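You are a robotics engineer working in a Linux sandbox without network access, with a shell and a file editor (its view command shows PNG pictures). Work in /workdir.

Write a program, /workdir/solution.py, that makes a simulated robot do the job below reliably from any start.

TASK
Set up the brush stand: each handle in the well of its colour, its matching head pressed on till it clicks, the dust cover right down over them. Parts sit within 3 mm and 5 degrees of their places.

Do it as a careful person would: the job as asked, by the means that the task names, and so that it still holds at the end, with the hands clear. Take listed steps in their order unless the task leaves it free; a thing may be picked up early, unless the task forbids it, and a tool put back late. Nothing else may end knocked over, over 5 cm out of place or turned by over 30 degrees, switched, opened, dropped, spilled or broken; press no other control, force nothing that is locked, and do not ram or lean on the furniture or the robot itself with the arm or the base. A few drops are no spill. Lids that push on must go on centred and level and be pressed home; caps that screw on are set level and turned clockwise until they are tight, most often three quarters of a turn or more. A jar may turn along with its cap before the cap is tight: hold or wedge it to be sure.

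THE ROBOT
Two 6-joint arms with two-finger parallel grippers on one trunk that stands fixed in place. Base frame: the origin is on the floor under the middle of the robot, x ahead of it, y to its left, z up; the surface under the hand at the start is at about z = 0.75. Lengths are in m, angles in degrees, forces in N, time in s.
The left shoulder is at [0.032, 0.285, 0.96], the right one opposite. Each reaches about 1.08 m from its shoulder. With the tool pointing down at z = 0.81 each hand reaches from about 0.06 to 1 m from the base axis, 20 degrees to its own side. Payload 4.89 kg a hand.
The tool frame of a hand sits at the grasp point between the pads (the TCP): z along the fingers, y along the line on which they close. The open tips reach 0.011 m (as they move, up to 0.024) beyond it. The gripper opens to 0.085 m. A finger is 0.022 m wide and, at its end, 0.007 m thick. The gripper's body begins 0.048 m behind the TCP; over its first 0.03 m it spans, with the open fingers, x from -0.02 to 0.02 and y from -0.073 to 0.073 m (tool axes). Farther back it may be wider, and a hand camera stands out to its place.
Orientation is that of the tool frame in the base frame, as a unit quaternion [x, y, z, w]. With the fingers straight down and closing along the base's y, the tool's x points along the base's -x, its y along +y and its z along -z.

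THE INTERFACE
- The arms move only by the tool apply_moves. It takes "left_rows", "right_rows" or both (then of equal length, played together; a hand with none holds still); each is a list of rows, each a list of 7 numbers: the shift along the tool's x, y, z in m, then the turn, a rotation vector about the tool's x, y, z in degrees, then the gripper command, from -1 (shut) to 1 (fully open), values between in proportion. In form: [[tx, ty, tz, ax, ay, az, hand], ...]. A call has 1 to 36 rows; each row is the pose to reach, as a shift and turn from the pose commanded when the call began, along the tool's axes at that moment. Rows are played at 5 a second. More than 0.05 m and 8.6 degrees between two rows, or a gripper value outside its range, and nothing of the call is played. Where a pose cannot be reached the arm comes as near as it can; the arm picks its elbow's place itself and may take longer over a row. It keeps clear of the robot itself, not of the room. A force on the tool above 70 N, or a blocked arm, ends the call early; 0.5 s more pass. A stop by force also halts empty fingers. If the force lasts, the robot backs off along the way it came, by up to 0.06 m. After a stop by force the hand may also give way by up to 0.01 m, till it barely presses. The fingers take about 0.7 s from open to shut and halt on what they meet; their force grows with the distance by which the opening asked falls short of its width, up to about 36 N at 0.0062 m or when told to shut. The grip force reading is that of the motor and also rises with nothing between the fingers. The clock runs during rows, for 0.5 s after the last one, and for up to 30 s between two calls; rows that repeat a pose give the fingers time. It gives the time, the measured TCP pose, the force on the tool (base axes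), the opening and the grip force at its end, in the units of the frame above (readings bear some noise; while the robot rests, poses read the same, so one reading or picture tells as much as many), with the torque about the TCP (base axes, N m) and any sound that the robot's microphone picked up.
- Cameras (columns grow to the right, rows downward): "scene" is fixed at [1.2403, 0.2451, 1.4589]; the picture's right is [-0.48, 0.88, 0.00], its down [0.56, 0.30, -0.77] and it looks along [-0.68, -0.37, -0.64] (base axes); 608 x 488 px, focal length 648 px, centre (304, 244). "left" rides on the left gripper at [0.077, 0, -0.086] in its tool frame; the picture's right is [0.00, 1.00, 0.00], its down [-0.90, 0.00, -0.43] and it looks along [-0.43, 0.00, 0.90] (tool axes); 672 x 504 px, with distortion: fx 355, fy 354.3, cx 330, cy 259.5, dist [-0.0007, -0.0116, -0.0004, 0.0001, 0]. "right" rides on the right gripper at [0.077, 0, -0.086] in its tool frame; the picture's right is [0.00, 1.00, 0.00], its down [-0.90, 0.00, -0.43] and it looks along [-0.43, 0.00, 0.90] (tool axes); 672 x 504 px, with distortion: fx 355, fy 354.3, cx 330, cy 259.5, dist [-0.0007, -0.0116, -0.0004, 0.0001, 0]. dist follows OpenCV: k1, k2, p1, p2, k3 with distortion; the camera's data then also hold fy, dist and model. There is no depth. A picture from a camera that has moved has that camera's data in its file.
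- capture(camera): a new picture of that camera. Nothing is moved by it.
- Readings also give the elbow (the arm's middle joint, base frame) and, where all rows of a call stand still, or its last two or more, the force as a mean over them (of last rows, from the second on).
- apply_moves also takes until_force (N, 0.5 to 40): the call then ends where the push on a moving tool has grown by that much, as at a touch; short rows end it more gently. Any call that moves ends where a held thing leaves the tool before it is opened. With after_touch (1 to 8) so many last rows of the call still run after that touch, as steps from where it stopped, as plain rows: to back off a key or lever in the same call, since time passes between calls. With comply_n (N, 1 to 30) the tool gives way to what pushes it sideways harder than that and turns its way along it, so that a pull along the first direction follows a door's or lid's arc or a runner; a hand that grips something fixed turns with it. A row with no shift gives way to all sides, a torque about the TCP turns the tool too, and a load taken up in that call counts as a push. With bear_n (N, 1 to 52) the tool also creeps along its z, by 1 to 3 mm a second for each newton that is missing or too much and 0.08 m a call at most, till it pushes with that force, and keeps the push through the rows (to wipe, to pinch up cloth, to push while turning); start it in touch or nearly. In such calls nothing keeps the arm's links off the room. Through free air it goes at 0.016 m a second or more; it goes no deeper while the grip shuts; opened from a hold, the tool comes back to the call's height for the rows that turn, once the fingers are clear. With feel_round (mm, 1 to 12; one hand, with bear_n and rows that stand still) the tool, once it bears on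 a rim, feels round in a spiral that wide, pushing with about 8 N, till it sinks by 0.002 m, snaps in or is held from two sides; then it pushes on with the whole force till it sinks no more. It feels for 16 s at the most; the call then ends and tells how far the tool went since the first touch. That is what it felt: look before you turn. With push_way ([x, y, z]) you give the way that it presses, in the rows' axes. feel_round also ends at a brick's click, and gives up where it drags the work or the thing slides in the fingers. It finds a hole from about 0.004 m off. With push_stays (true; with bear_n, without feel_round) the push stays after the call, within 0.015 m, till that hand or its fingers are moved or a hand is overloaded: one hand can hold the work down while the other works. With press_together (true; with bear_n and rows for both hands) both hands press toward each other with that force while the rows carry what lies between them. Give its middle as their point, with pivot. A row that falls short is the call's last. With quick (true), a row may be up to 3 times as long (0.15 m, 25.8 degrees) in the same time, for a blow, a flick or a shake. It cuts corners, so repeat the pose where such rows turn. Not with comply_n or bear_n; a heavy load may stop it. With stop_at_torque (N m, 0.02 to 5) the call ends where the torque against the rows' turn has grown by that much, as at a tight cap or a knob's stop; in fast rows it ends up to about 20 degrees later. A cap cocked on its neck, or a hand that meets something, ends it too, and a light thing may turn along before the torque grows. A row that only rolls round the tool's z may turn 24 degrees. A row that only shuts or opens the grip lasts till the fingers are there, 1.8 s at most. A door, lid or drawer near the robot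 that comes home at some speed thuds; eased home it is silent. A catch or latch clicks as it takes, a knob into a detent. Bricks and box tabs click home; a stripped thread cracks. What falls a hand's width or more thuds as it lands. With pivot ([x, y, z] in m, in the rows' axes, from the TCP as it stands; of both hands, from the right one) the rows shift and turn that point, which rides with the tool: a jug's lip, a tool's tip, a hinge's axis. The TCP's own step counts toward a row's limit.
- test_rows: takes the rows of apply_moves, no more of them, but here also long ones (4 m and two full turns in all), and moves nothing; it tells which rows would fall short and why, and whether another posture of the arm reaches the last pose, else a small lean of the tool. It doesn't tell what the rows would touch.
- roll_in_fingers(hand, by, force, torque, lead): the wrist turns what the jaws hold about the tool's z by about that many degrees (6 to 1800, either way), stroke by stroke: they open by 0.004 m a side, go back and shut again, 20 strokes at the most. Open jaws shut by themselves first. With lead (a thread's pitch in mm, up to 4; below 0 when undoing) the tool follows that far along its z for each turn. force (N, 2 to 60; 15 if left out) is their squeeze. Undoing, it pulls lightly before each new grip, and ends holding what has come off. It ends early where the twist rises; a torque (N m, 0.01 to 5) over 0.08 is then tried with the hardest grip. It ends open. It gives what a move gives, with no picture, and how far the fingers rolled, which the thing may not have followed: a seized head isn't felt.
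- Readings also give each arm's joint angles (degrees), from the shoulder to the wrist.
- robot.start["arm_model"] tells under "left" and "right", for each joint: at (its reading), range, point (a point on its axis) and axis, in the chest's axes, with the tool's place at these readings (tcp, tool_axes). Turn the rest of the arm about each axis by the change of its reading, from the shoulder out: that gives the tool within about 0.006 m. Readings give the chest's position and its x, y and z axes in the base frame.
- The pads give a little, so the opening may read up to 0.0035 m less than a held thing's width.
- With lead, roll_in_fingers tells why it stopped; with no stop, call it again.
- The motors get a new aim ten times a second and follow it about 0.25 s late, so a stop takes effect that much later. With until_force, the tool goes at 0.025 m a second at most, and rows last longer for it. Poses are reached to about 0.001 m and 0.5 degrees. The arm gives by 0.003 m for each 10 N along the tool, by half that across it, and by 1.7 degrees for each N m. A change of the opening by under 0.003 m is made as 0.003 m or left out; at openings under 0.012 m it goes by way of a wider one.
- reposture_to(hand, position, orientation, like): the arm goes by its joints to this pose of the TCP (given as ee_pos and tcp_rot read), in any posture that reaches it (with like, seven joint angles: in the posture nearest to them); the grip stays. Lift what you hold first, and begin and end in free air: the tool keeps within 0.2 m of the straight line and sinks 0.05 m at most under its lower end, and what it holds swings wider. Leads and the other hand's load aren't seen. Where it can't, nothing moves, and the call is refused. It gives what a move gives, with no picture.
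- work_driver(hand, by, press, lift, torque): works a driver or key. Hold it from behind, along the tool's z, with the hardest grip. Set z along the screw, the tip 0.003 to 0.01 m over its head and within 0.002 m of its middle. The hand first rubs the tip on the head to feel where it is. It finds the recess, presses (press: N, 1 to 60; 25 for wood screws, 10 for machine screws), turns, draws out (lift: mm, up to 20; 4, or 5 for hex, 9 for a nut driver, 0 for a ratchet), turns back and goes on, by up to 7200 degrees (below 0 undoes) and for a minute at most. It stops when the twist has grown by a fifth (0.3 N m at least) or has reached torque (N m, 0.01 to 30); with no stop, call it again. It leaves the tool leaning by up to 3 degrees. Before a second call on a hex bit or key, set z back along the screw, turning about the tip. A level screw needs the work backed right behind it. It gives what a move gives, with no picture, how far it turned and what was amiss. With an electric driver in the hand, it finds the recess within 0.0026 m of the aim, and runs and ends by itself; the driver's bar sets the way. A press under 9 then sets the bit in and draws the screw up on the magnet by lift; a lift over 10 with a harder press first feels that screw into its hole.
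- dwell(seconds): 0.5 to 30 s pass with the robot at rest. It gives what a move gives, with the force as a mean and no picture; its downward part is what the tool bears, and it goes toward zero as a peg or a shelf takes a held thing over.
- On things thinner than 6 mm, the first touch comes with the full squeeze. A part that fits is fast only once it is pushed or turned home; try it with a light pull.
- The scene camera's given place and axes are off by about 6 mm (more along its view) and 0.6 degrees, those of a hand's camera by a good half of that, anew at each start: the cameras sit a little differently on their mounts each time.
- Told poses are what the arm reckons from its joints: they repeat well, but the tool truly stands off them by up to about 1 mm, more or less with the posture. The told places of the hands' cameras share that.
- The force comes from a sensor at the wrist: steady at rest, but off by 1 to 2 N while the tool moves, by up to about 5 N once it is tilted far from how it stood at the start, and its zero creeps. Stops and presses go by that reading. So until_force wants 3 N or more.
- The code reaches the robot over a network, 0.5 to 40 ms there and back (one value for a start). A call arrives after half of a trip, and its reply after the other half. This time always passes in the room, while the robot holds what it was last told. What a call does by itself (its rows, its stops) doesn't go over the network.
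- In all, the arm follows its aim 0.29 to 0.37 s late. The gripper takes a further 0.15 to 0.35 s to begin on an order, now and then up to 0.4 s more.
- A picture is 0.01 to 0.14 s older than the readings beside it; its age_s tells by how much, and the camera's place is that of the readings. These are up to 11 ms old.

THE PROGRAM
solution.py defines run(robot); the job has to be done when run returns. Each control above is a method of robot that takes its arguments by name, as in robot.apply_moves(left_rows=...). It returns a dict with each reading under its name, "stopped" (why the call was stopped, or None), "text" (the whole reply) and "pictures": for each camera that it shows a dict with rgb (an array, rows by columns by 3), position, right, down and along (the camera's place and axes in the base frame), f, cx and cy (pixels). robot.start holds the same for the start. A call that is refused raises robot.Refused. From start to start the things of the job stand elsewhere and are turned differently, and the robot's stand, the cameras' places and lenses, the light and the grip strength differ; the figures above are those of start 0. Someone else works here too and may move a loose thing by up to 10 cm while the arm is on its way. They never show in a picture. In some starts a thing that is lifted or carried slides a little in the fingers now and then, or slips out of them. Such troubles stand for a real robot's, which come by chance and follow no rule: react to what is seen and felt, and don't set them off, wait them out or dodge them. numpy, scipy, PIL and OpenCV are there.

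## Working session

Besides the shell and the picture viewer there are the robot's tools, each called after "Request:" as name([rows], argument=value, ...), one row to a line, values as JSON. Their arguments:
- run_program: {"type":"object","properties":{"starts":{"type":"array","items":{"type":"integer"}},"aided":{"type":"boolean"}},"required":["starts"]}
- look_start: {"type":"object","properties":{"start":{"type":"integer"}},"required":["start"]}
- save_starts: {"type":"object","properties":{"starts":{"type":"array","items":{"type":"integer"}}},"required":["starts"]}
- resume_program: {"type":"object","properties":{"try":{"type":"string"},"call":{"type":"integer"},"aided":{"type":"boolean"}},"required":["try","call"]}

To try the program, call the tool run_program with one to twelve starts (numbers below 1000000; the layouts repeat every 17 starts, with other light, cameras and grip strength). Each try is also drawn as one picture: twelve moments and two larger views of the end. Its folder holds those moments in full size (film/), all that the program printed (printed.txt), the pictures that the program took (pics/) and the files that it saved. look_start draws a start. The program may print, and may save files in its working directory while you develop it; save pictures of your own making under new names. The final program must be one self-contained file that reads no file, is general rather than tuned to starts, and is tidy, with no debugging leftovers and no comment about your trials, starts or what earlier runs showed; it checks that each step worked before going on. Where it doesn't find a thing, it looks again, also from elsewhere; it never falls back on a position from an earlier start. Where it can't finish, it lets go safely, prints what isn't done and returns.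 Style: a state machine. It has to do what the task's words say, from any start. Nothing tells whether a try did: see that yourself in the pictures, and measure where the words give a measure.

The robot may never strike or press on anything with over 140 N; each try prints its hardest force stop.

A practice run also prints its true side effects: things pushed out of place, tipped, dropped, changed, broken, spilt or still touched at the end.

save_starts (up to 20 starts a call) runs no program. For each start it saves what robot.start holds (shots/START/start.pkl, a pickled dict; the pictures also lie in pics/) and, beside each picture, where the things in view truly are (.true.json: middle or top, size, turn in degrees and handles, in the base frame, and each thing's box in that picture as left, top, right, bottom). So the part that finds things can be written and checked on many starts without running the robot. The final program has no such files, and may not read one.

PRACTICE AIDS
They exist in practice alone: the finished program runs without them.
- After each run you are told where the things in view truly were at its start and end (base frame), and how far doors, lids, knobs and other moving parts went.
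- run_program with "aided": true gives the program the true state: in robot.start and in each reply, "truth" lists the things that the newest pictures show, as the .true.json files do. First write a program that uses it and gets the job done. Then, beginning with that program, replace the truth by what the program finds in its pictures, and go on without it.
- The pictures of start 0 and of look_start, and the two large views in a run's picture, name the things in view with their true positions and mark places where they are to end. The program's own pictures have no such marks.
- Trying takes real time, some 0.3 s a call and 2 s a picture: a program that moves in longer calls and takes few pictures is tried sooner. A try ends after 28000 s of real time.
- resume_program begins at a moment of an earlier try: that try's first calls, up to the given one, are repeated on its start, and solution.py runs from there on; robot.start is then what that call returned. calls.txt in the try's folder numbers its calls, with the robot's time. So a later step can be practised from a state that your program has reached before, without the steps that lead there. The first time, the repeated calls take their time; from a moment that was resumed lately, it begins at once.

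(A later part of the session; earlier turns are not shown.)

View /workdir/view/a.png

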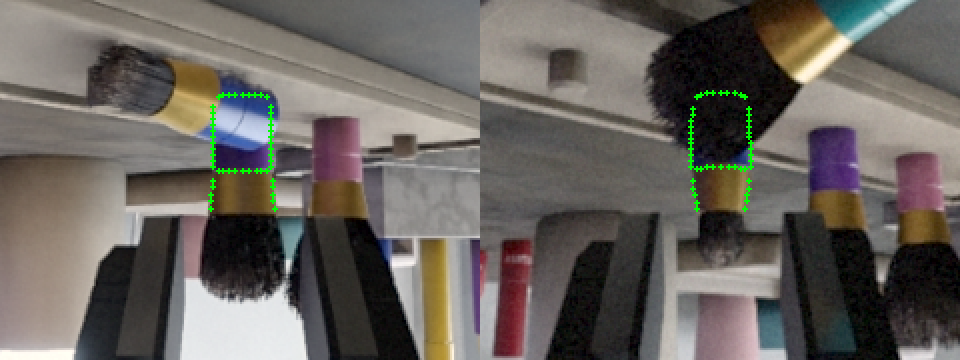

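```bash
cd /workdir/dev; wc -l p*.py dev_tail.py; cat p10_head.py p20_robot.py
```

```text
   133 p10_head.py
    96 p20_robot.py
   153 p30_vision.py
   124 p35_stand.py
   231 p40_rods.py
   161 p45_boxes.py
   159 p50_room.py
   228 p60_arm.py
   223 p70_plan.py
   466 p80_job.py
   139 dev_tail.py
  2113 total
"""Set up the brush stand: handles into their wells, heads onto the handles, the cover over them."""
import itertools
from collections import Counter, namedtuple
from dataclasses import dataclass, replace
from functools import lru_cache

import cv2
import numpy as np
from scipy.optimize import least_squares, linear_sum_assignment
from scipy.spatial.transform import Rotation as Rot

UP = np.array([0.0, 0.0, 1.0])
TABLE_Z = 0.75

# Colours of the things of the job. Yellow is wide enough to take in gold, which it resembles in warm light.
Tint = namedtuple("Tint", "hue width saturation edge_hue")
TINTS = {"blue": Tint(222, 19, 0.3, 222), "yellow": Tint(48, 19, 0.36, 48), "purple": Tint(268, 20, 0.28, 268),
         "teal": Tint(178, 22, 0.3, 182), "pink": Tint(332, 27, 0.13, 310), "gold": Tint(35, 9, 0.36, 39)}
COLOURS = ("blue", "yellow", "purple", "teal", "pink")

# Their sizes, in m.
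STAND_HEIGHT, WELL_PITCH, WELL_DEPTH, RING_RADIUS = 0.042, 0.038, 0.030, 0.0134
BLOCK_SIZE, FLANGE_SIZE = (0.196, 0.052), (0.214, 0.070)
BOARD_SIZE, BOARD_FLOOR, BOARD_RIM, PEG_TOP, PEG_PITCH = (0.220, 0.060), 0.008, 0.0105, 0.016, 0.042
HANDLE_BOARD_SIZE, CUPS_AHEAD = (0.235, 0.170), 0.051
COVER_SIZE, COVER_HEIGHT, KNOB_RADIUS, KNOB_HEIGHT = (0.204, 0.060), 0.148, 0.012, 0.022


@dataclass(frozen=True)
class Shape:
    """A turned part: a coloured body, then a gold piece, then (on a head) the bristles."""
    kind: str
    colour: str
    radius: float
    body_end: float
    gold_end: float
    gold_radius: float
    length: float
    tuft_radius: float = 0.0

    def __str__(self):
        return "dust cover" if self.kind == "cover" else f"{self.colour} {self.kind}"


HANDLES = {colour: Shape("handle", colour, 0.0064, 0.0775, 0.0867, 0.004, 0.087) for colour in COLOURS}
HEADS = {colour: Shape("head", colour, 0.007, 0.018, 0.0285, ferrule, length, tuft)
         for colour, ferrule, length, tuft in [
             ("blue", 0.0053, 0.041, 0.0052), ("yellow", 0.007, 0.047, 0.0075), ("purple", 0.0078, 0.049, 0.0105),
             ("teal", 0.0082, 0.055, 0.0125), ("pink", 0.0082, 0.060, 0.0155)]}
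KNOB = Shape("cover", "gold", KNOB_RADIUS, KNOB_HEIGHT, KNOB_HEIGHT, KNOB_RADIUS, KNOB_HEIGHT)


# ---------------------------------------------------------------- geometry

def unit(v):
    v = np.asarray(v, float)
    return v / np.maximum(np.linalg.norm(v, axis=-1, keepdims=True), 1e-12)


def dot(a, b):
    return np.sum(a * b, axis=-1, keepdims=True)


def heading(degrees):
    angle = np.radians(degrees)
    return np.stack([np.cos(angle), np.sin(angle), np.zeros_like(angle)], axis=-1)


def azimuth(v):
    return float(np.degrees(np.arctan2(v[1], v[0])))


def wrap(degrees, period=360.0):
    return (degrees + period / 2) % period - period / 2


def angle_between(a, b):
    return float(np.degrees(np.arccos(np.clip(unit(a) @ unit(b), -1, 1))))


def turn(axis, degrees):
    return Rot.from_rotvec(unit(axis) * np.radians(degrees)).as_matrix()


def frame_along(axis):
    """Axes whose third is the given one and whose first points as far down as it can."""
    side = unit(np.cross(UP, axis)) if abs(axis[2]) < 0.999 else unit(np.cross(axis, [1.0, 0.0, 0.0]))
    return np.column_stack([np.cross(side, axis), side, axis])


@dataclass
class Rod:
    """A handle or a head in space: the middle of its lower end and the way from there to its tip."""
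    shape: Shape
    base: np.ndarray
    axis: np.ndarray

    def at(self, s):
        return self.base + np.multiply.outer(s, self.axis)

    @property
    def upright(self):
        return self.axis[2] > 0.9

    def carried(self, position, rotation):
        """From a tool's axes into the base frame."""
        return Rod(self.shape, position + rotation @ self.base, rotation @ self.axis)

    def relative(self, position, rotation):
        """From the base frame into a tool's axes."""
        return Rod(self.shape, rotation.T @ (self.base - position), rotation.T @ self.axis)


@dataclass
class Slab:
    """Something oblong that stands level: the middle of its top and the way of its long side."""
    centre: np.ndarray
    yaw: float

    def at(self, along, across=0.0, up=0.0):
        return (self.centre + np.multiply.outer(along, heading(self.yaw))
                + np.multiply.outer(across, heading(self.yaw + 90)) + np.multiply.outer(up, UP))


@dataclass
class Stand(Slab):
    colours: tuple = ()

    def wells(self):
        return self.at(WELL_PITCH * np.arange(-2, 3))

    def well(self, colour):
        return self.wells()[self.colours.index(colour)]


# ---------------------------------------------------------------- the robot's build

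ARM_BASE = np.array([0.06, -0.42, 0.96])
MIRROR = {"right": np.array([1.0, 1.0, 1.0]), "left": np.array([1.0, -1.0, 1.0])}
UPPER_ARM, FOREARM, WRIST_OFFSET, WRIST_LINK, TOOL_LENGTH = 0.425, 0.392, 0.134, 0.1, 0.242
FULL_OPENING, PAD_WIDTH = 0.085, 0.022
ARM_RADII = np.array([0.062, 0.062, 0.095, 0.075, 0.07, 0.07])
CAMERA_PLACE, CAMERA_LEAN = np.array([0.077, 0.0, -0.086]), 25.5

Posture = namedtuple("Posture", "wrist_angles strain balls")


def tool_rotation(yaw, pitch):
    """The tool pointing down, its fingers leaning ahead by pitch (the camera behind them), turned by yaw."""
    ahead, angle = heading(yaw), np.radians(pitch)
    z = ahead * np.sin(angle) - UP * np.cos(angle)
    y = np.cross(UP, ahead)
    return np.column_stack([np.cross(y, z), y, z])


def posture(hand, positions, rotations):
    """How the arm stands at tool poses: angles that give the tool's turn, its strain and balls on its links.

    The strain grows as the arm nears its limits and is infinite beyond them."""
    mirror = MIRROR[hand]
    x, z = rotations[..., 0] * mirror, rotations[..., 2] * mirror
    wrist = positions * mirror - TOOL_LENGTH * z - ARM_BASE
    distance = np.maximum(np.hypot(wrist[..., 0], wrist[..., 1]), 0.2)
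    pan = np.degrees(np.arctan2(wrist[..., 1], wrist[..., 0]) - np.arcsin(WRIST_OFFSET / distance))
    ahead, side = heading(pan), heading(pan + 90)
    lean, swing = np.arctan2(dot(z, ahead), -z[..., 2:]), np.arccos(np.clip(dot(z, side), -1, 1))
    spur = ahead * np.cos(lean) + UP * np.sin(lean)
    roll = np.arctan2(-dot(x, np.cross(z, spur)), -dot(x, spur))
    corner = wrist - WRIST_LINK * spur
    out, high = dot(corner, ahead), corner[..., 2:]
    bend = np.arccos(np.clip((out ** 2 + high ** 2 - UPPER_ARM ** 2 - FOREARM ** 2) / (2 * UPPER_ARM * FOREARM), -1, 1))
    shoulder = np.arctan2(out, high) - np.arctan2(FOREARM * np.sin(bend), UPPER_ARM + FOREARM * np.cos(bend))
    elbow = UPPER_ARM * (ahead * np.sin(shoulder) + UP * np.cos(shoulder))
    forearm_end = corner - WRIST_OFFSET * side
    balls = [wrist, corner] + [forearm_end + part * (elbow - forearm_end) for part in (0, 0.17, 0.34, 0.5)]
    lean, swing, roll, bend, shoulder = (np.degrees(angle[..., 0]) for angle in (lean, swing, roll, bend, shoulder))
    margins = np.stack([(bend - 14) / 32, (150 - bend) / 15, (170 - np.abs(roll)) / 8,
                        (70 - np.abs(swing - 90)) / 15, (shoulder + bend + lean - 15) / 15]).min(axis=0)
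    strain = np.where(margins > 0, (1 - np.clip(margins, 0, 1)) ** 2, np.inf)
    return Posture(np.stack([pan, lean, swing, roll], axis=-1), strain, (np.stack(balls, axis=-2) + ARM_BASE) * mirror)


def rotations_from(hand, wrist_angles):
    """The tool's turn at the angles that posture() gives."""
    pan = wrist_angles[..., 0]
    lean, swing, roll = (np.radians(wrist_angles[..., k:k + 1]) for k in (1, 2, 3))
    ahead, side = heading(pan), heading(pan + 90)
    z = side * np.cos(swing) + np.sin(swing) * (ahead * np.sin(lean) - UP * np.cos(lean))
    spur = ahead * np.cos(lean) + UP * np.sin(lean)
    x, z = -(spur * np.cos(roll) + np.cross(z, spur) * np.sin(roll)) * MIRROR[hand], z * MIRROR[hand]
    return np.stack([x, np.cross(z, x), z], axis=-1)


def tip_depth(opening):
    """How far the fingertips reach beyond the TCP."""
    return 0.024 - 0.013 * (opening / FULL_OPENING) ** 2.5


def finger_boxes(opening):
    """Pad, fingertip, finger and link of each side as boxes (two opposite corners) in the tool frame."""
    half, tip = opening / 2, tip_depth(opening)
    one = np.array([((-0.011, half, tip - 0.038), (0.011, half + 0.0075, tip)),
                    ((-0.007, half, tip - 0.038), (0.007, half + 0.014, tip - 0.007)),
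                    ((-0.014, half + 0.002, tip - 0.059), (0.014, half + 0.030, tip - 0.038)),
                    ((-0.020, 0.010, -0.085), (0.020, max(0.066, half + 0.032), tip - 0.064))])
    return np.concatenate([one, one * [1, -1, 1]])


def box_points(box, spacing):
    """Points on the faces of a box, at most the spacing apart."""
    counts = np.ceil(np.abs(np.subtract(*box)) / spacing).astype(int) + 1
    steps = np.array(list(itertools.product(*[np.linspace(0, 1, n) for n in counts])))
    return box[0] + steps[np.any(steps % 1 == 0, axis=1)] * np.subtract(box[1], box[0])


def finger_corners(opening):
    return [box_points(box, 1.0) for box in finger_boxes(opening)]


@lru_cache(maxsize=None)
def hand_balls(opening):
    """The hand as balls in the tool frame (x, y, z, radius); those far from the fingertips include a margin."""
    parts = [(box_points(box, spacing), margin) for box, (spacing, margin) in
             zip(finger_boxes(opening), [(0.0056, 0.0), (0.0048, 0.0), (0.011, 0.002), (0.021, 0.006)] * 2)]
    parts.append((box_points(np.array([(-0.056, -0.02, -0.124), (-0.031, 0.02, -0.085)]), 0.021), 0.006))
    camera = [(0.067, -0.098), (0.089, -0.087), (0.1, -0.108), (0.078, -0.119), (0.058, -0.125), (0.045, -0.11)]
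    parts.append((np.array([(x, y, z) for x, z in camera for y in (-0.013, 0.013)]), 0.007))
    parts.append((np.outer([-0.115, -0.14, -0.17, -0.2], UP), 0.046))
    return np.concatenate([np.column_stack([points, np.full(len(points), radius)]) for points, radius in parts])
```

```bash
cd /workdir/dev; cat p80_job.py
```

```text
# ---------------------------------------------------------------- the job

STAGES = {"handle": list(HANDLES.values()), "head": list(HEADS.values()), "cover": [KNOB]}
PARTS = [shape for stage in STAGES.values() for shape in stage]
STANDING_HEIGHT = {"handle": 0.10, "head": 0.07, "cover": 0.19}
MOST_STEPS, MOST_SETBACKS, MOST_SETBACKS_WITH_A_PART = 260, 28, 10

# How a part goes in: from how high over its seat, with what play, and how far down it is when it has found the way;
# the doubt in the aim (ahead, aside, at the ends of a turned cover); the force, the step and the number of tries.
Fit = namedtuple("Fit", "entry play sunk doubt force step tries")
FITS = {"handle": Fit(WELL_DEPTH, 0.0013, 0.005, (0.0013, 0.0008, 0.0), 12.0, 0.002, 18),
        "head": Fit(0.0095, 0.0013, 0.0013, (0.0012, 0.0008, 0.0), 6.0, 0.001, 14),
        "cover": Fit(WELL_DEPTH, 0.0011, 0.006, (0.0009, 0.0007, 0.0004), 4.0, 0.002, 22)}


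class Search:
    """Where the way into a seat may be: offsets from the aim, whose odds each miss lowers."""

    def __init__(self, fit):
        self.play = fit.play
        self.spots = np.random.default_rng(0).standard_t(3, (2500, 3)) * fit.doubt
        self.odds = np.ones(len(self.spots))
        self.offset = np.zeros(3)

    def fits(self, offsets):
        ahead, aside, turned = np.moveaxis(np.abs(offsets[..., None, :] - self.spots), -1, 0)
        return 1 - ramp(np.hypot(ahead + turned, aside), 0.6 * self.play, 1.3 * self.play)

    def miss(self, offset):
        self.odds *= 1 - 0.95 * self.fits(offset)
        self.offset = self.spots[np.argmax(self.fits(self.spots[:500]) @ self.odds)]


class Job:
    """The state machine. Each state is a method that does one step, checks it and returns the next state."""

    def __init__(self, robot):
        self.robot = robot
        self.room = Room()
        self.arms = [Arm(robot, hand, self.room) for hand in MIRROR]
        self.part = None
        self.views = []
        self.failed_grasps = []
        self.hints = []
        self.inspected_for = "handle"
        self.stand_refound = False
        self.setbacks = Counter()

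    def run(self):
        state = self.overview
        for _ in range(MOST_STEPS):
            try:
                state = state()
            except (Trouble, self.robot.Refused) as trouble:
                print(f"Setback: {trouble}")
                self.setbacks[self.part] += 1
                state = self.recover
            if state is None:
                return
            if self.setbacks[self.part] > MOST_SETBACKS_WITH_A_PART or self.setbacks.total() > MOST_SETBACKS:
                break
        self.give_up()

    def use(self, arm):
        """Give one arm the room to work in."""
        for other in self.arms:
            if other is not arm:
                other.park()
        self.arm = arm

    def use_arm_near(self, point):
        right, left = self.arms
        self.use(left if point[1] > (0.25 if self.arm is right else -0.05) else right)

    def stage(self):
        """The kind of part whose turn it is."""
        return next((shape.kind for shape in PARTS if shape not in self.room.seated), "done")

    def missing(self):
        return [shape for shape in PARTS if self.room.place_of(shape) is None]

    def notice(self, views, shape):
        """Look for a part in the pictures and note its place; tells whether it was seen."""
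        room = self.room
        if shape == KNOB:
            cover = find_cover(views, room.table_z + BOARD_FLOOR + COVER_HEIGHT + KNOB_HEIGHT)
            room.cover = cover or room.cover
            return bool(cover)
        rod = search_rod(views, shape, room.table_z, room.rods.get(shape))
        if rod is None and shape.kind == "head" == self.stage():
            rod = find_on_spigot(views, room.seat(shape))
        if rod is None:
            return False
        exact = measure_rod(views, rod, room.table_z)
        room.rods[shape] = rod = exact or rod
        if shape.kind == "handle" and rod.upright and abs(rod.base[2] - room.table_z - BOARD_FLOOR) < 0.003:
            room.cups[shape] = rod.base
        return bool(exact)

    def notice_board(self, views):
        room = self.room
        room.board = (room.board and fit_board(views, room.board)) or find_board(views, room.table_z) or room.board

    def look_at_cover(self, top, distance):
        """Look for the cover where its knob's top is thought to be; tells whether it was seen."""
        yaw = self.arm.natural_yaw(top) / 2 + 15 * ((self.setbacks[KNOB] + 1) % 3 - 1)
        self.views = self.arm.look(top - 0.011 * UP, [(yaw + 30, 15, distance), (yaw - 30, 28, distance)], KNOB)
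        return self.notice(self.views, KNOB)

    def lift(self, least):
        """Raise the load straight up: by the least height, and right out of the stand if it is in it."""
        arm, room, shape = self.arm, self.room, self.part
        base = arm.load.rod.carried(arm.aim, arm.aim_rotation).base
        if np.linalg.norm((room.stand.wells() - base)[:, :2], axis=1).min() < (0.06 if shape == KNOB else 0.012):
            least = max(least, room.seat(shape).base[2] + HOVER[shape.kind] - base[2])
        arm.move(arm.aim + least * UP, step=0.008)

    def lose(self, shape, place):
        """Forget where a part was, and look for it near the place first."""
        self.hints.insert(0, np.array([*place[:2], self.room.table_z + 0.02]))
        self.room.rods.pop(shape, None)
        self.room.seated.pop(shape, None)
        if shape == KNOB:
            self.room.cover = None

    # ------------------------------------------------------------ states: looking

    def overview(self):
        """From high up, find the stand and the cover, which is the tallest thing to keep clear of."""
        room = self.room
        room.unseen_height = STANDING_HEIGHT["cover"]
        for x, arm in itertools.product((0.83, 0.93, 0.72), self.arms):
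            self.use(arm)
            views, stand = [], None
            for y in (-0.08, 0.1, -0.25, 0.28):
                views += arm.look(np.array([x, y, TABLE_Z + 0.1]) * MIRROR[arm.hand], [(0, 15, 0.35)])
                if views and not stand and (stand := spot_stand(views[-1], TABLE_Z + STAND_HEIGHT)):
                    room.set_stand(stand)
                    for view in views:
                        view.maps.clear()
                if stand and any(self.notice([view], KNOB) for view in reversed(views)):
                    room.unseen_height = STANDING_HEIGHT["handle"]
                    return self.calibrate
        raise Trouble("the stand and the cover are not in sight")

    def calibrate(self):
        """Learn how each hand's camera is mounted, from the stand's rings; then measure the cover anew."""
        room = self.room
        for arm in self.arms:
            if arm.calibrated:
                continue
            self.use(arm)
            yaw = arm.natural_yaw(room.stand.centre) / 2
            wishes = [(yaw + 55, 15, 0.19), (yaw, -15, 0.19), (yaw - 50, 15, 0.19), (yaw - 10, 50, 0.19),
                      (yaw + 20, 35, 0.19)]
            seen = [(view, stand) for view in arm.look(room.stand.centre + 0.05 * UP, wishes)
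                    if (stand := spot_stand(view, room.stand.centre[2]))]
            sightings = [(view, ring_centres(view, stand)) for view, stand in seen]
            known = any(other.calibrated for other in self.arms)
            stand = None
            if sum(len(centres) >= 3 for _, centres in sightings) >= 3:
                stand = calibrate(arm.camera, sightings, room.stand, 0.0016 if known else 0.2)
            if not stand or any(sighted.colours != stand.colours for _, sighted in seen):
                raise Trouble(f"the {arm.hand} camera's pictures of the stand do not agree")
            room.set_stand(stand)
            arm.calibrated = True
        self.use_arm_near(room.cover.centre)
        if not self.look_at_cover(room.cover.centre, 0.25):
            self.lose(KNOB, room.cover.centre)
        return self.survey

    def survey(self):
        """Look over the table, spot by spot, until every part is found."""
        room = self.room
        sweep = [(-0.07, 0.27), (-0.09, -0.25), (-0.1, -0.42), (-0.12, 0.0), (-0.07, 0.45), (0.0, -0.2), (0.0, 0.15)]
        for spot in self.hints[:2] + [room.stand.centre + [x, y, -0.02] for x, y in sweep]:
            if not self.missing():
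                break
            room.unseen_height = max(STANDING_HEIGHT[shape.kind] for shape in self.missing())
            self.use_arm_near(spot)
            if not room.cover and self.look_at_cover(spot + COVER_HEIGHT * UP, 0.3):
                room.unseen_height = STANDING_HEIGHT["handle"]
            rods = [shape for shape in self.missing() if shape != KNOB]
            if rods:
                yaw = self.arm.natural_yaw(spot) / 2
                views = self.arm.look(spot, [(yaw + 30, 35, 0.28), (yaw, 5, 0.28), (yaw - 30, 35, 0.28)])
                for shape in rods:
                    self.notice(views, shape)
                if not room.board:
                    self.notice_board(views)
        if self.missing():
            self.setbacks[self.part] += 2
            raise Trouble("not in sight: " + ", ".join(map(str, self.missing())))
        room.unseen_height, self.hints = 0.0, []
        return self.choose

    def choose(self):
        """Pick the next part and the arm for it. Each stage begins with an inspection of what is done."""
        room = self.room
        for shape in STAGES.get(self.stage(), []):
            if shape not in room.seated and room.is_home(shape):
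                room.set_seated(shape)
        if self.inspected_for != self.stage():
            return self.inspect
        if self.stage() == "done":
            return self.finish
        waiting = [shape for shape in STAGES[self.stage()] if shape not in room.seated]
        if self.stage() == "handle":
            waiting.sort(key=lambda shape: np.linalg.norm(room.rods[shape].base - room.stand.centre))
        best = (np.inf, waiting[self.setbacks.total() % len(waiting)], None)
        for (order, shape), arm in itertools.product(enumerate(waiting), self.arms):
            cost = 0.6 * order + 0.6 * self.setbacks[shape] + 0.4 * (arm is not self.arm)
            if cost < best[0] and (grasp := plan_grasp(arm.hand, room, room.place_of(shape), self.failed_grasps)):
                best = min(best, (cost + grasp.cost, shape, arm), key=lambda option: option[0])
        _, self.part, arm = best
        rod = room.place_of(self.part)
        self.use(arm or min(self.arms, key=lambda arm: plan_rolling(arm.hand, room, rod)[0]))
        return self.locate

    def locate(self):
        """Look closely at the part and at what lies around it."""
        room, arm, shape = self.room, self.arm, self.part
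        rod = room.place_of(shape)
        if shape == KNOB:
            seen = self.look_at_cover(room.cover.centre, 0.23)
        else:
            target = rod.at(shape.body_end * (0.75 if shape.kind == "handle" else 0.5))
            yaw = arm.natural_yaw(target) / 2 + 15 * ((self.setbacks[shape] + 1) % 3 - 1)
            wishes = ([(yaw + 35, 40, 0.19), (yaw - 35, 40, 0.19)] if rod.upright else
                      [(yaw + 50, 20, 0.17), (yaw, -10, 0.17), (yaw - 50, 20, 0.17)])
            self.views = arm.look(target, wishes, shape)
            seen = self.notice(self.views, shape)
        if not seen:
            self.lose(shape, rod.base)
            raise Trouble(f"the {shape} is not where it was seen")
        for other, neighbour in list(room.rods.items()):
            if other != shape and np.linalg.norm(neighbour.base - rod.base) < 0.1:
                self.notice(self.views, other)
        if not rod.upright:
            self.notice_board(self.views)
        if np.linalg.norm(room.place_of(shape).base - rod.base) > 0.03 or room.is_home(shape):
            return self.choose
        return self.take

    def inspect(self):
        """Check that the stand, and every part that was put in place, stands there."""
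        room, arm = self.room, self.arm
        if KNOB in room.seated:
            del room.seated[KNOB]
            if not self.look_at_cover(room.cover.centre, 0.23):
                self.lose(KNOB, room.stand.centre)
                raise Trouble("the cover is not on the stand")
            room.set_stand(fit_stand(self.views, room.stand) or room.stand)
            if not room.is_home(KNOB):
                raise Trouble("the cover is not right down")
            room.set_seated(KNOB)
        else:
            yaw = arm.natural_yaw(room.stand.centre) / 2
            wishes = [(yaw + 30, 40, 0.21), (yaw, 28, 0.23), (yaw - 30, 40, 0.21)]
            views = arm.look(room.stand.centre + 0.035 * UP, wishes)
            stand = fit_stand(views, room.stand)
            if not stand:
                return self.refind_stand
            room.set_stand(stand)
            for shape in [shape for shape in room.seated if shape.kind == "head" or HEADS[shape.colour] not in room.seated]:
                seat = room.seat(shape)
                rod = measure_rod(views, seat, room.table_z)
                error = rod.at(shape.body_end) - seat.at(shape.body_end) if rod else None
                if rod is None or np.linalg.norm(error) > 0.003:
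                    self.lose(shape, seat.base)
                    raise Trouble(f"the {shape} is not in its place")
                if shape.kind == "handle":
                    room.seated[shape] = room.seated[shape] + 0.5 * error * [1, 1, 0]
        self.inspected_for = self.stage()
        return self.choose

    def refind_stand(self):
        """The stand has been moved: find it again."""
        room, arm = self.room, self.arm
        yaw = arm.natural_yaw(room.stand.centre) / 2
        for wishes in ([(yaw, -10, 0.3), (yaw + 30, 5, 0.3)], [(yaw - 30, 15, 0.35), (yaw, 28, 0.35)]):
            views = arm.look(room.stand.centre, wishes)
            for view in views:
                stand = find_stand(view, room.stand.centre[2], 4)
                if stand and stand.colours == room.stand.colours and (stand := fit_stand(views, stand)):
                    room.set_stand(stand)
                    self.stand_refound = True
                    return self.carry if arm.load else self.choose
        raise Trouble("the stand is not in sight")

    # ------------------------------------------------------------ states: handling

    def take(self):
        """Close the fingers on the part and lift it."""
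        room, arm, shape = self.room, self.arm, self.part
        rod = room.place_of(shape)
        grasp = plan_grasp(arm.hand, room, rod, self.failed_grasps)
        if grasp is None:
            return self.roll_out
        self.failed_grasps.append(grasp)
        back = -APPROACH * grasp.rotation[:, 2]
        arm.travel(grasp.position + back, grasp.rotation, grasp.opening)
        view = arm.view()
        if has_left(view, rod):
            raise Trouble(f"the {shape} has been moved")
        self.notice(self.views + [view], shape)
        s = (grasp.position - rod.base) @ rod.axis - 0.01
        shift, rod = room.place_of(shape).at(s) - rod.at(s), room.place_of(shape)
        if np.linalg.norm(shift) > 0.004:
            raise Trouble(f"the {shape} is not where it seemed to be")
        if arm.touch(grasp.position + shift, 5.0, 0.005):
            if np.linalg.norm(arm.position - grasp.position - shift) > 0.003:
                raise Trouble(f"the fingers met something on their way to the {shape}")
            arm.move(arm.aim + 0.0007 * UP)
        arm.set_opening(0.0)
        if not -0.0045 < arm.width - grasp.width < 0.0035:
            raise Trouble(f"the fingers closed to {arm.width * 1000:.1f} mm, which is not the {shape}")
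        arm.load = load_of(rod, room, arm.position, arm.rotation, arm.width)
        room.pick_up(shape)
        self.failed_grasps.pop()
        self.views = [arm.view()]
        self.lift(LIFT[shape.kind])
        self.stand_refound = False
        return self.carry if grasp.final else self.lay_down

    def roll_out(self):
        """Roll a part that the fingers do not fit around away from what it lies against."""
        arm, rod = self.arm, self.room.place_of(self.part)
        cost, position, rotation, stroke = plan_rolling(arm.hand, self.room, rod)
        if rod.upright or not np.isfinite(cost):
            raise Trouble(f"the {arm.hand} hand has no way to take the {self.part}")
        self.setbacks[self.part] += 1
        arm.travel(position + 0.02 * UP, rotation, 0.0)
        if not arm.touch(position - 0.003 * UP, 4.0, 0.001):
            raise Trouble(f"the fingertips did not meet the {self.part}")
        arm.move(arm.aim - 0.0015 * UP)
        arm.move(arm.aim + stroke, step=0.002)
        arm.move(arm.aim + 0.004 * UP, step=0.001)
        arm.move(arm.aim + 0.03 * UP)
        rod.base = rod.base + stroke / 2
        return self.locate

    def carry(self):
        """Bring the part over its seat, and see that the stand is still there."""
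        room, arm, shape = self.room, self.arm, self.part
        cost, seat, side = plan_placing(arm.hand, room, arm.load)
        if not np.isfinite(cost):
            return self.lay_down
        arm.travel(*carrying_poses(arm.load, seat.base + HOVER[shape.kind] * UP, UP, side))
        view = arm.view()
        stand = fit_stand([view], room.stand)
        if not stand:
            return self.put_in if self.stand_refound or shape == KNOB else self.refind_stand
        moved = np.linalg.norm(stand.wells() - room.stand.wells(), axis=1).max()
        if shape.kind == "handle" or moved > 0.002:
            room.set_stand(stand)
        return self.carry if moved > 0.004 else self.put_in

    def put_in(self):
        """Lower the part, feeling for the way in, and press it home."""
        room, arm, shape = self.room, self.arm, self.part
        load, fit, seat = arm.load, FITS[shape.kind], room.seat(shape)
        yaw = azimuth(arm.aim_rotation @ load.side)
        yaw += wrap(room.stand.yaw - yaw, 180) * (shape == KNOB)
        ways, half_length = heading(yaw + np.array([-90.0, 0.0])), COVER_SIZE[0] / 2
        search = Search(fit)
        for _ in range(fit.tries):
            side = heading(yaw + np.degrees(search.offset[2] / half_length))
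            position, rotation = carrying_poses(load, seat.base + search.offset[:2] @ ways, UP, side)
            arm.move(np.array([*position[:2], arm.aim[2]]), rotation)
            arm.snaps = 0
            if not arm.touch(position - 0.009 * UP, fit.force, fit.step):
                raise Trouble(f"the {shape} finds no seat")
            over_rim = (arm.position - position)[2] - fit.entry
            if over_rim < -fit.sunk and self.press_home(position):
                room.set_seated(shape)
                return self.let_go
            if over_rim > 0.014:
                raise Trouble(f"the {shape} meets something over its seat")
            if over_rim > 0.0018:
                load.slide_down(over_rim)
                search = Search(fit)
            else:
                turned = np.radians(wrap(azimuth(arm.rotation @ load.side) - yaw)) * half_length * (shape == KNOB)
                search.miss(np.array([*ways @ (arm.position + arm.rotation @ load.foot() - seat.base), turned]))
            arm.move(np.array([*arm.aim[:2], position[2] + fit.entry + max(over_rim, 0) + 0.006]))
        raise Trouble(f"the {shape} does not go in")

    def press_home(self, aim):
        """Push a part that has found its way in; tells whether it is home."""
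        arm = self.arm
        if self.part.kind == "head":
            for force in (22.0, 32.0):
                if not arm.snaps:
                    arm.touch(aim - 0.02 * UP, force, 0.001)
            return arm.snaps > 0
        if (arm.position - aim)[2] > 0.003:
            arm.touch(aim - 0.009 * UP, 14.0, 0.002)
        return self.part.kind == "handle" or (arm.position - aim)[2] < 0.015

    def lay_down(self):
        """Put the part down where it is easy to take again."""
        arm = self.arm
        self.setbacks[self.part] += 1
        cost, place, side = plan_laying(arm.hand, self.room, arm.load)
        if not np.isfinite(cost):
            raise Trouble(f"no free spot for the {self.part}")
        position, rotation = carrying_poses(arm.load, place.base, place.axis, side)
        arm.travel(position + 0.025 * UP, rotation)
        if arm.touch(position - 0.006 * UP, 4.0, 0.002):
            arm.move(arm.aim + 0.0005 * UP)
        return self.let_go

    def let_go(self):
        """Open the fingers and draw them back."""
        arm = self.arm
        self.room.put_down(arm.load, arm.position, arm.rotation)
        width, arm.load = arm.load.width, None
        arm.set_opening(width + 2 * FINGER_GAP + 0.001)
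        arm.move(arm.aim - APPROACH * arm.aim_rotation[:, 2], step=0.01)
        return self.choose

    # ------------------------------------------------------------ states: trouble and the end

    def recover(self):
        """Get the hand into a known state, then go on with whatever is next."""
        arm = self.arm
        if arm.load:
            self.inspected_for = None
            if arm.holds():
                self.lift(0.02)
                return self.lay_down
            self.lose(self.part, arm.position)
            arm.load = None
        if arm.opening == 0:
            arm.set_opening(arm.width + 2 * FINGER_GAP)
        if clearance(self.room.solids(), *arm.balls(arm.aim, arm.aim_rotation)) < 0.015:
            arm.move(arm.aim - 0.03 * arm.aim_rotation[:, 2], step=0.01)
        if not all(other.calibrated for other in self.arms):
            return self.overview
        return self.survey

    def give_up(self):
        """Put down what is held, clear the hands and say what is left."""
        try:
            if self.arm.load and self.arm.holds():
                self.lay_down()
                self.let_go()
            for arm in self.arms:
                arm.park()
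        except (Trouble, self.robot.Refused) as trouble:
            print(f"Could not clear the hands: {trouble}")
        left = [str(shape) for shape in PARTS if shape not in self.room.seated]
        print("Not in place: " + ", ".join(left) if left else "All is in place, but not checked.")

    def finish(self):
        for arm in self.arms:
            arm.park()
        print("The brush stand is set up.")


def run(robot):
    Job(robot).run()
```

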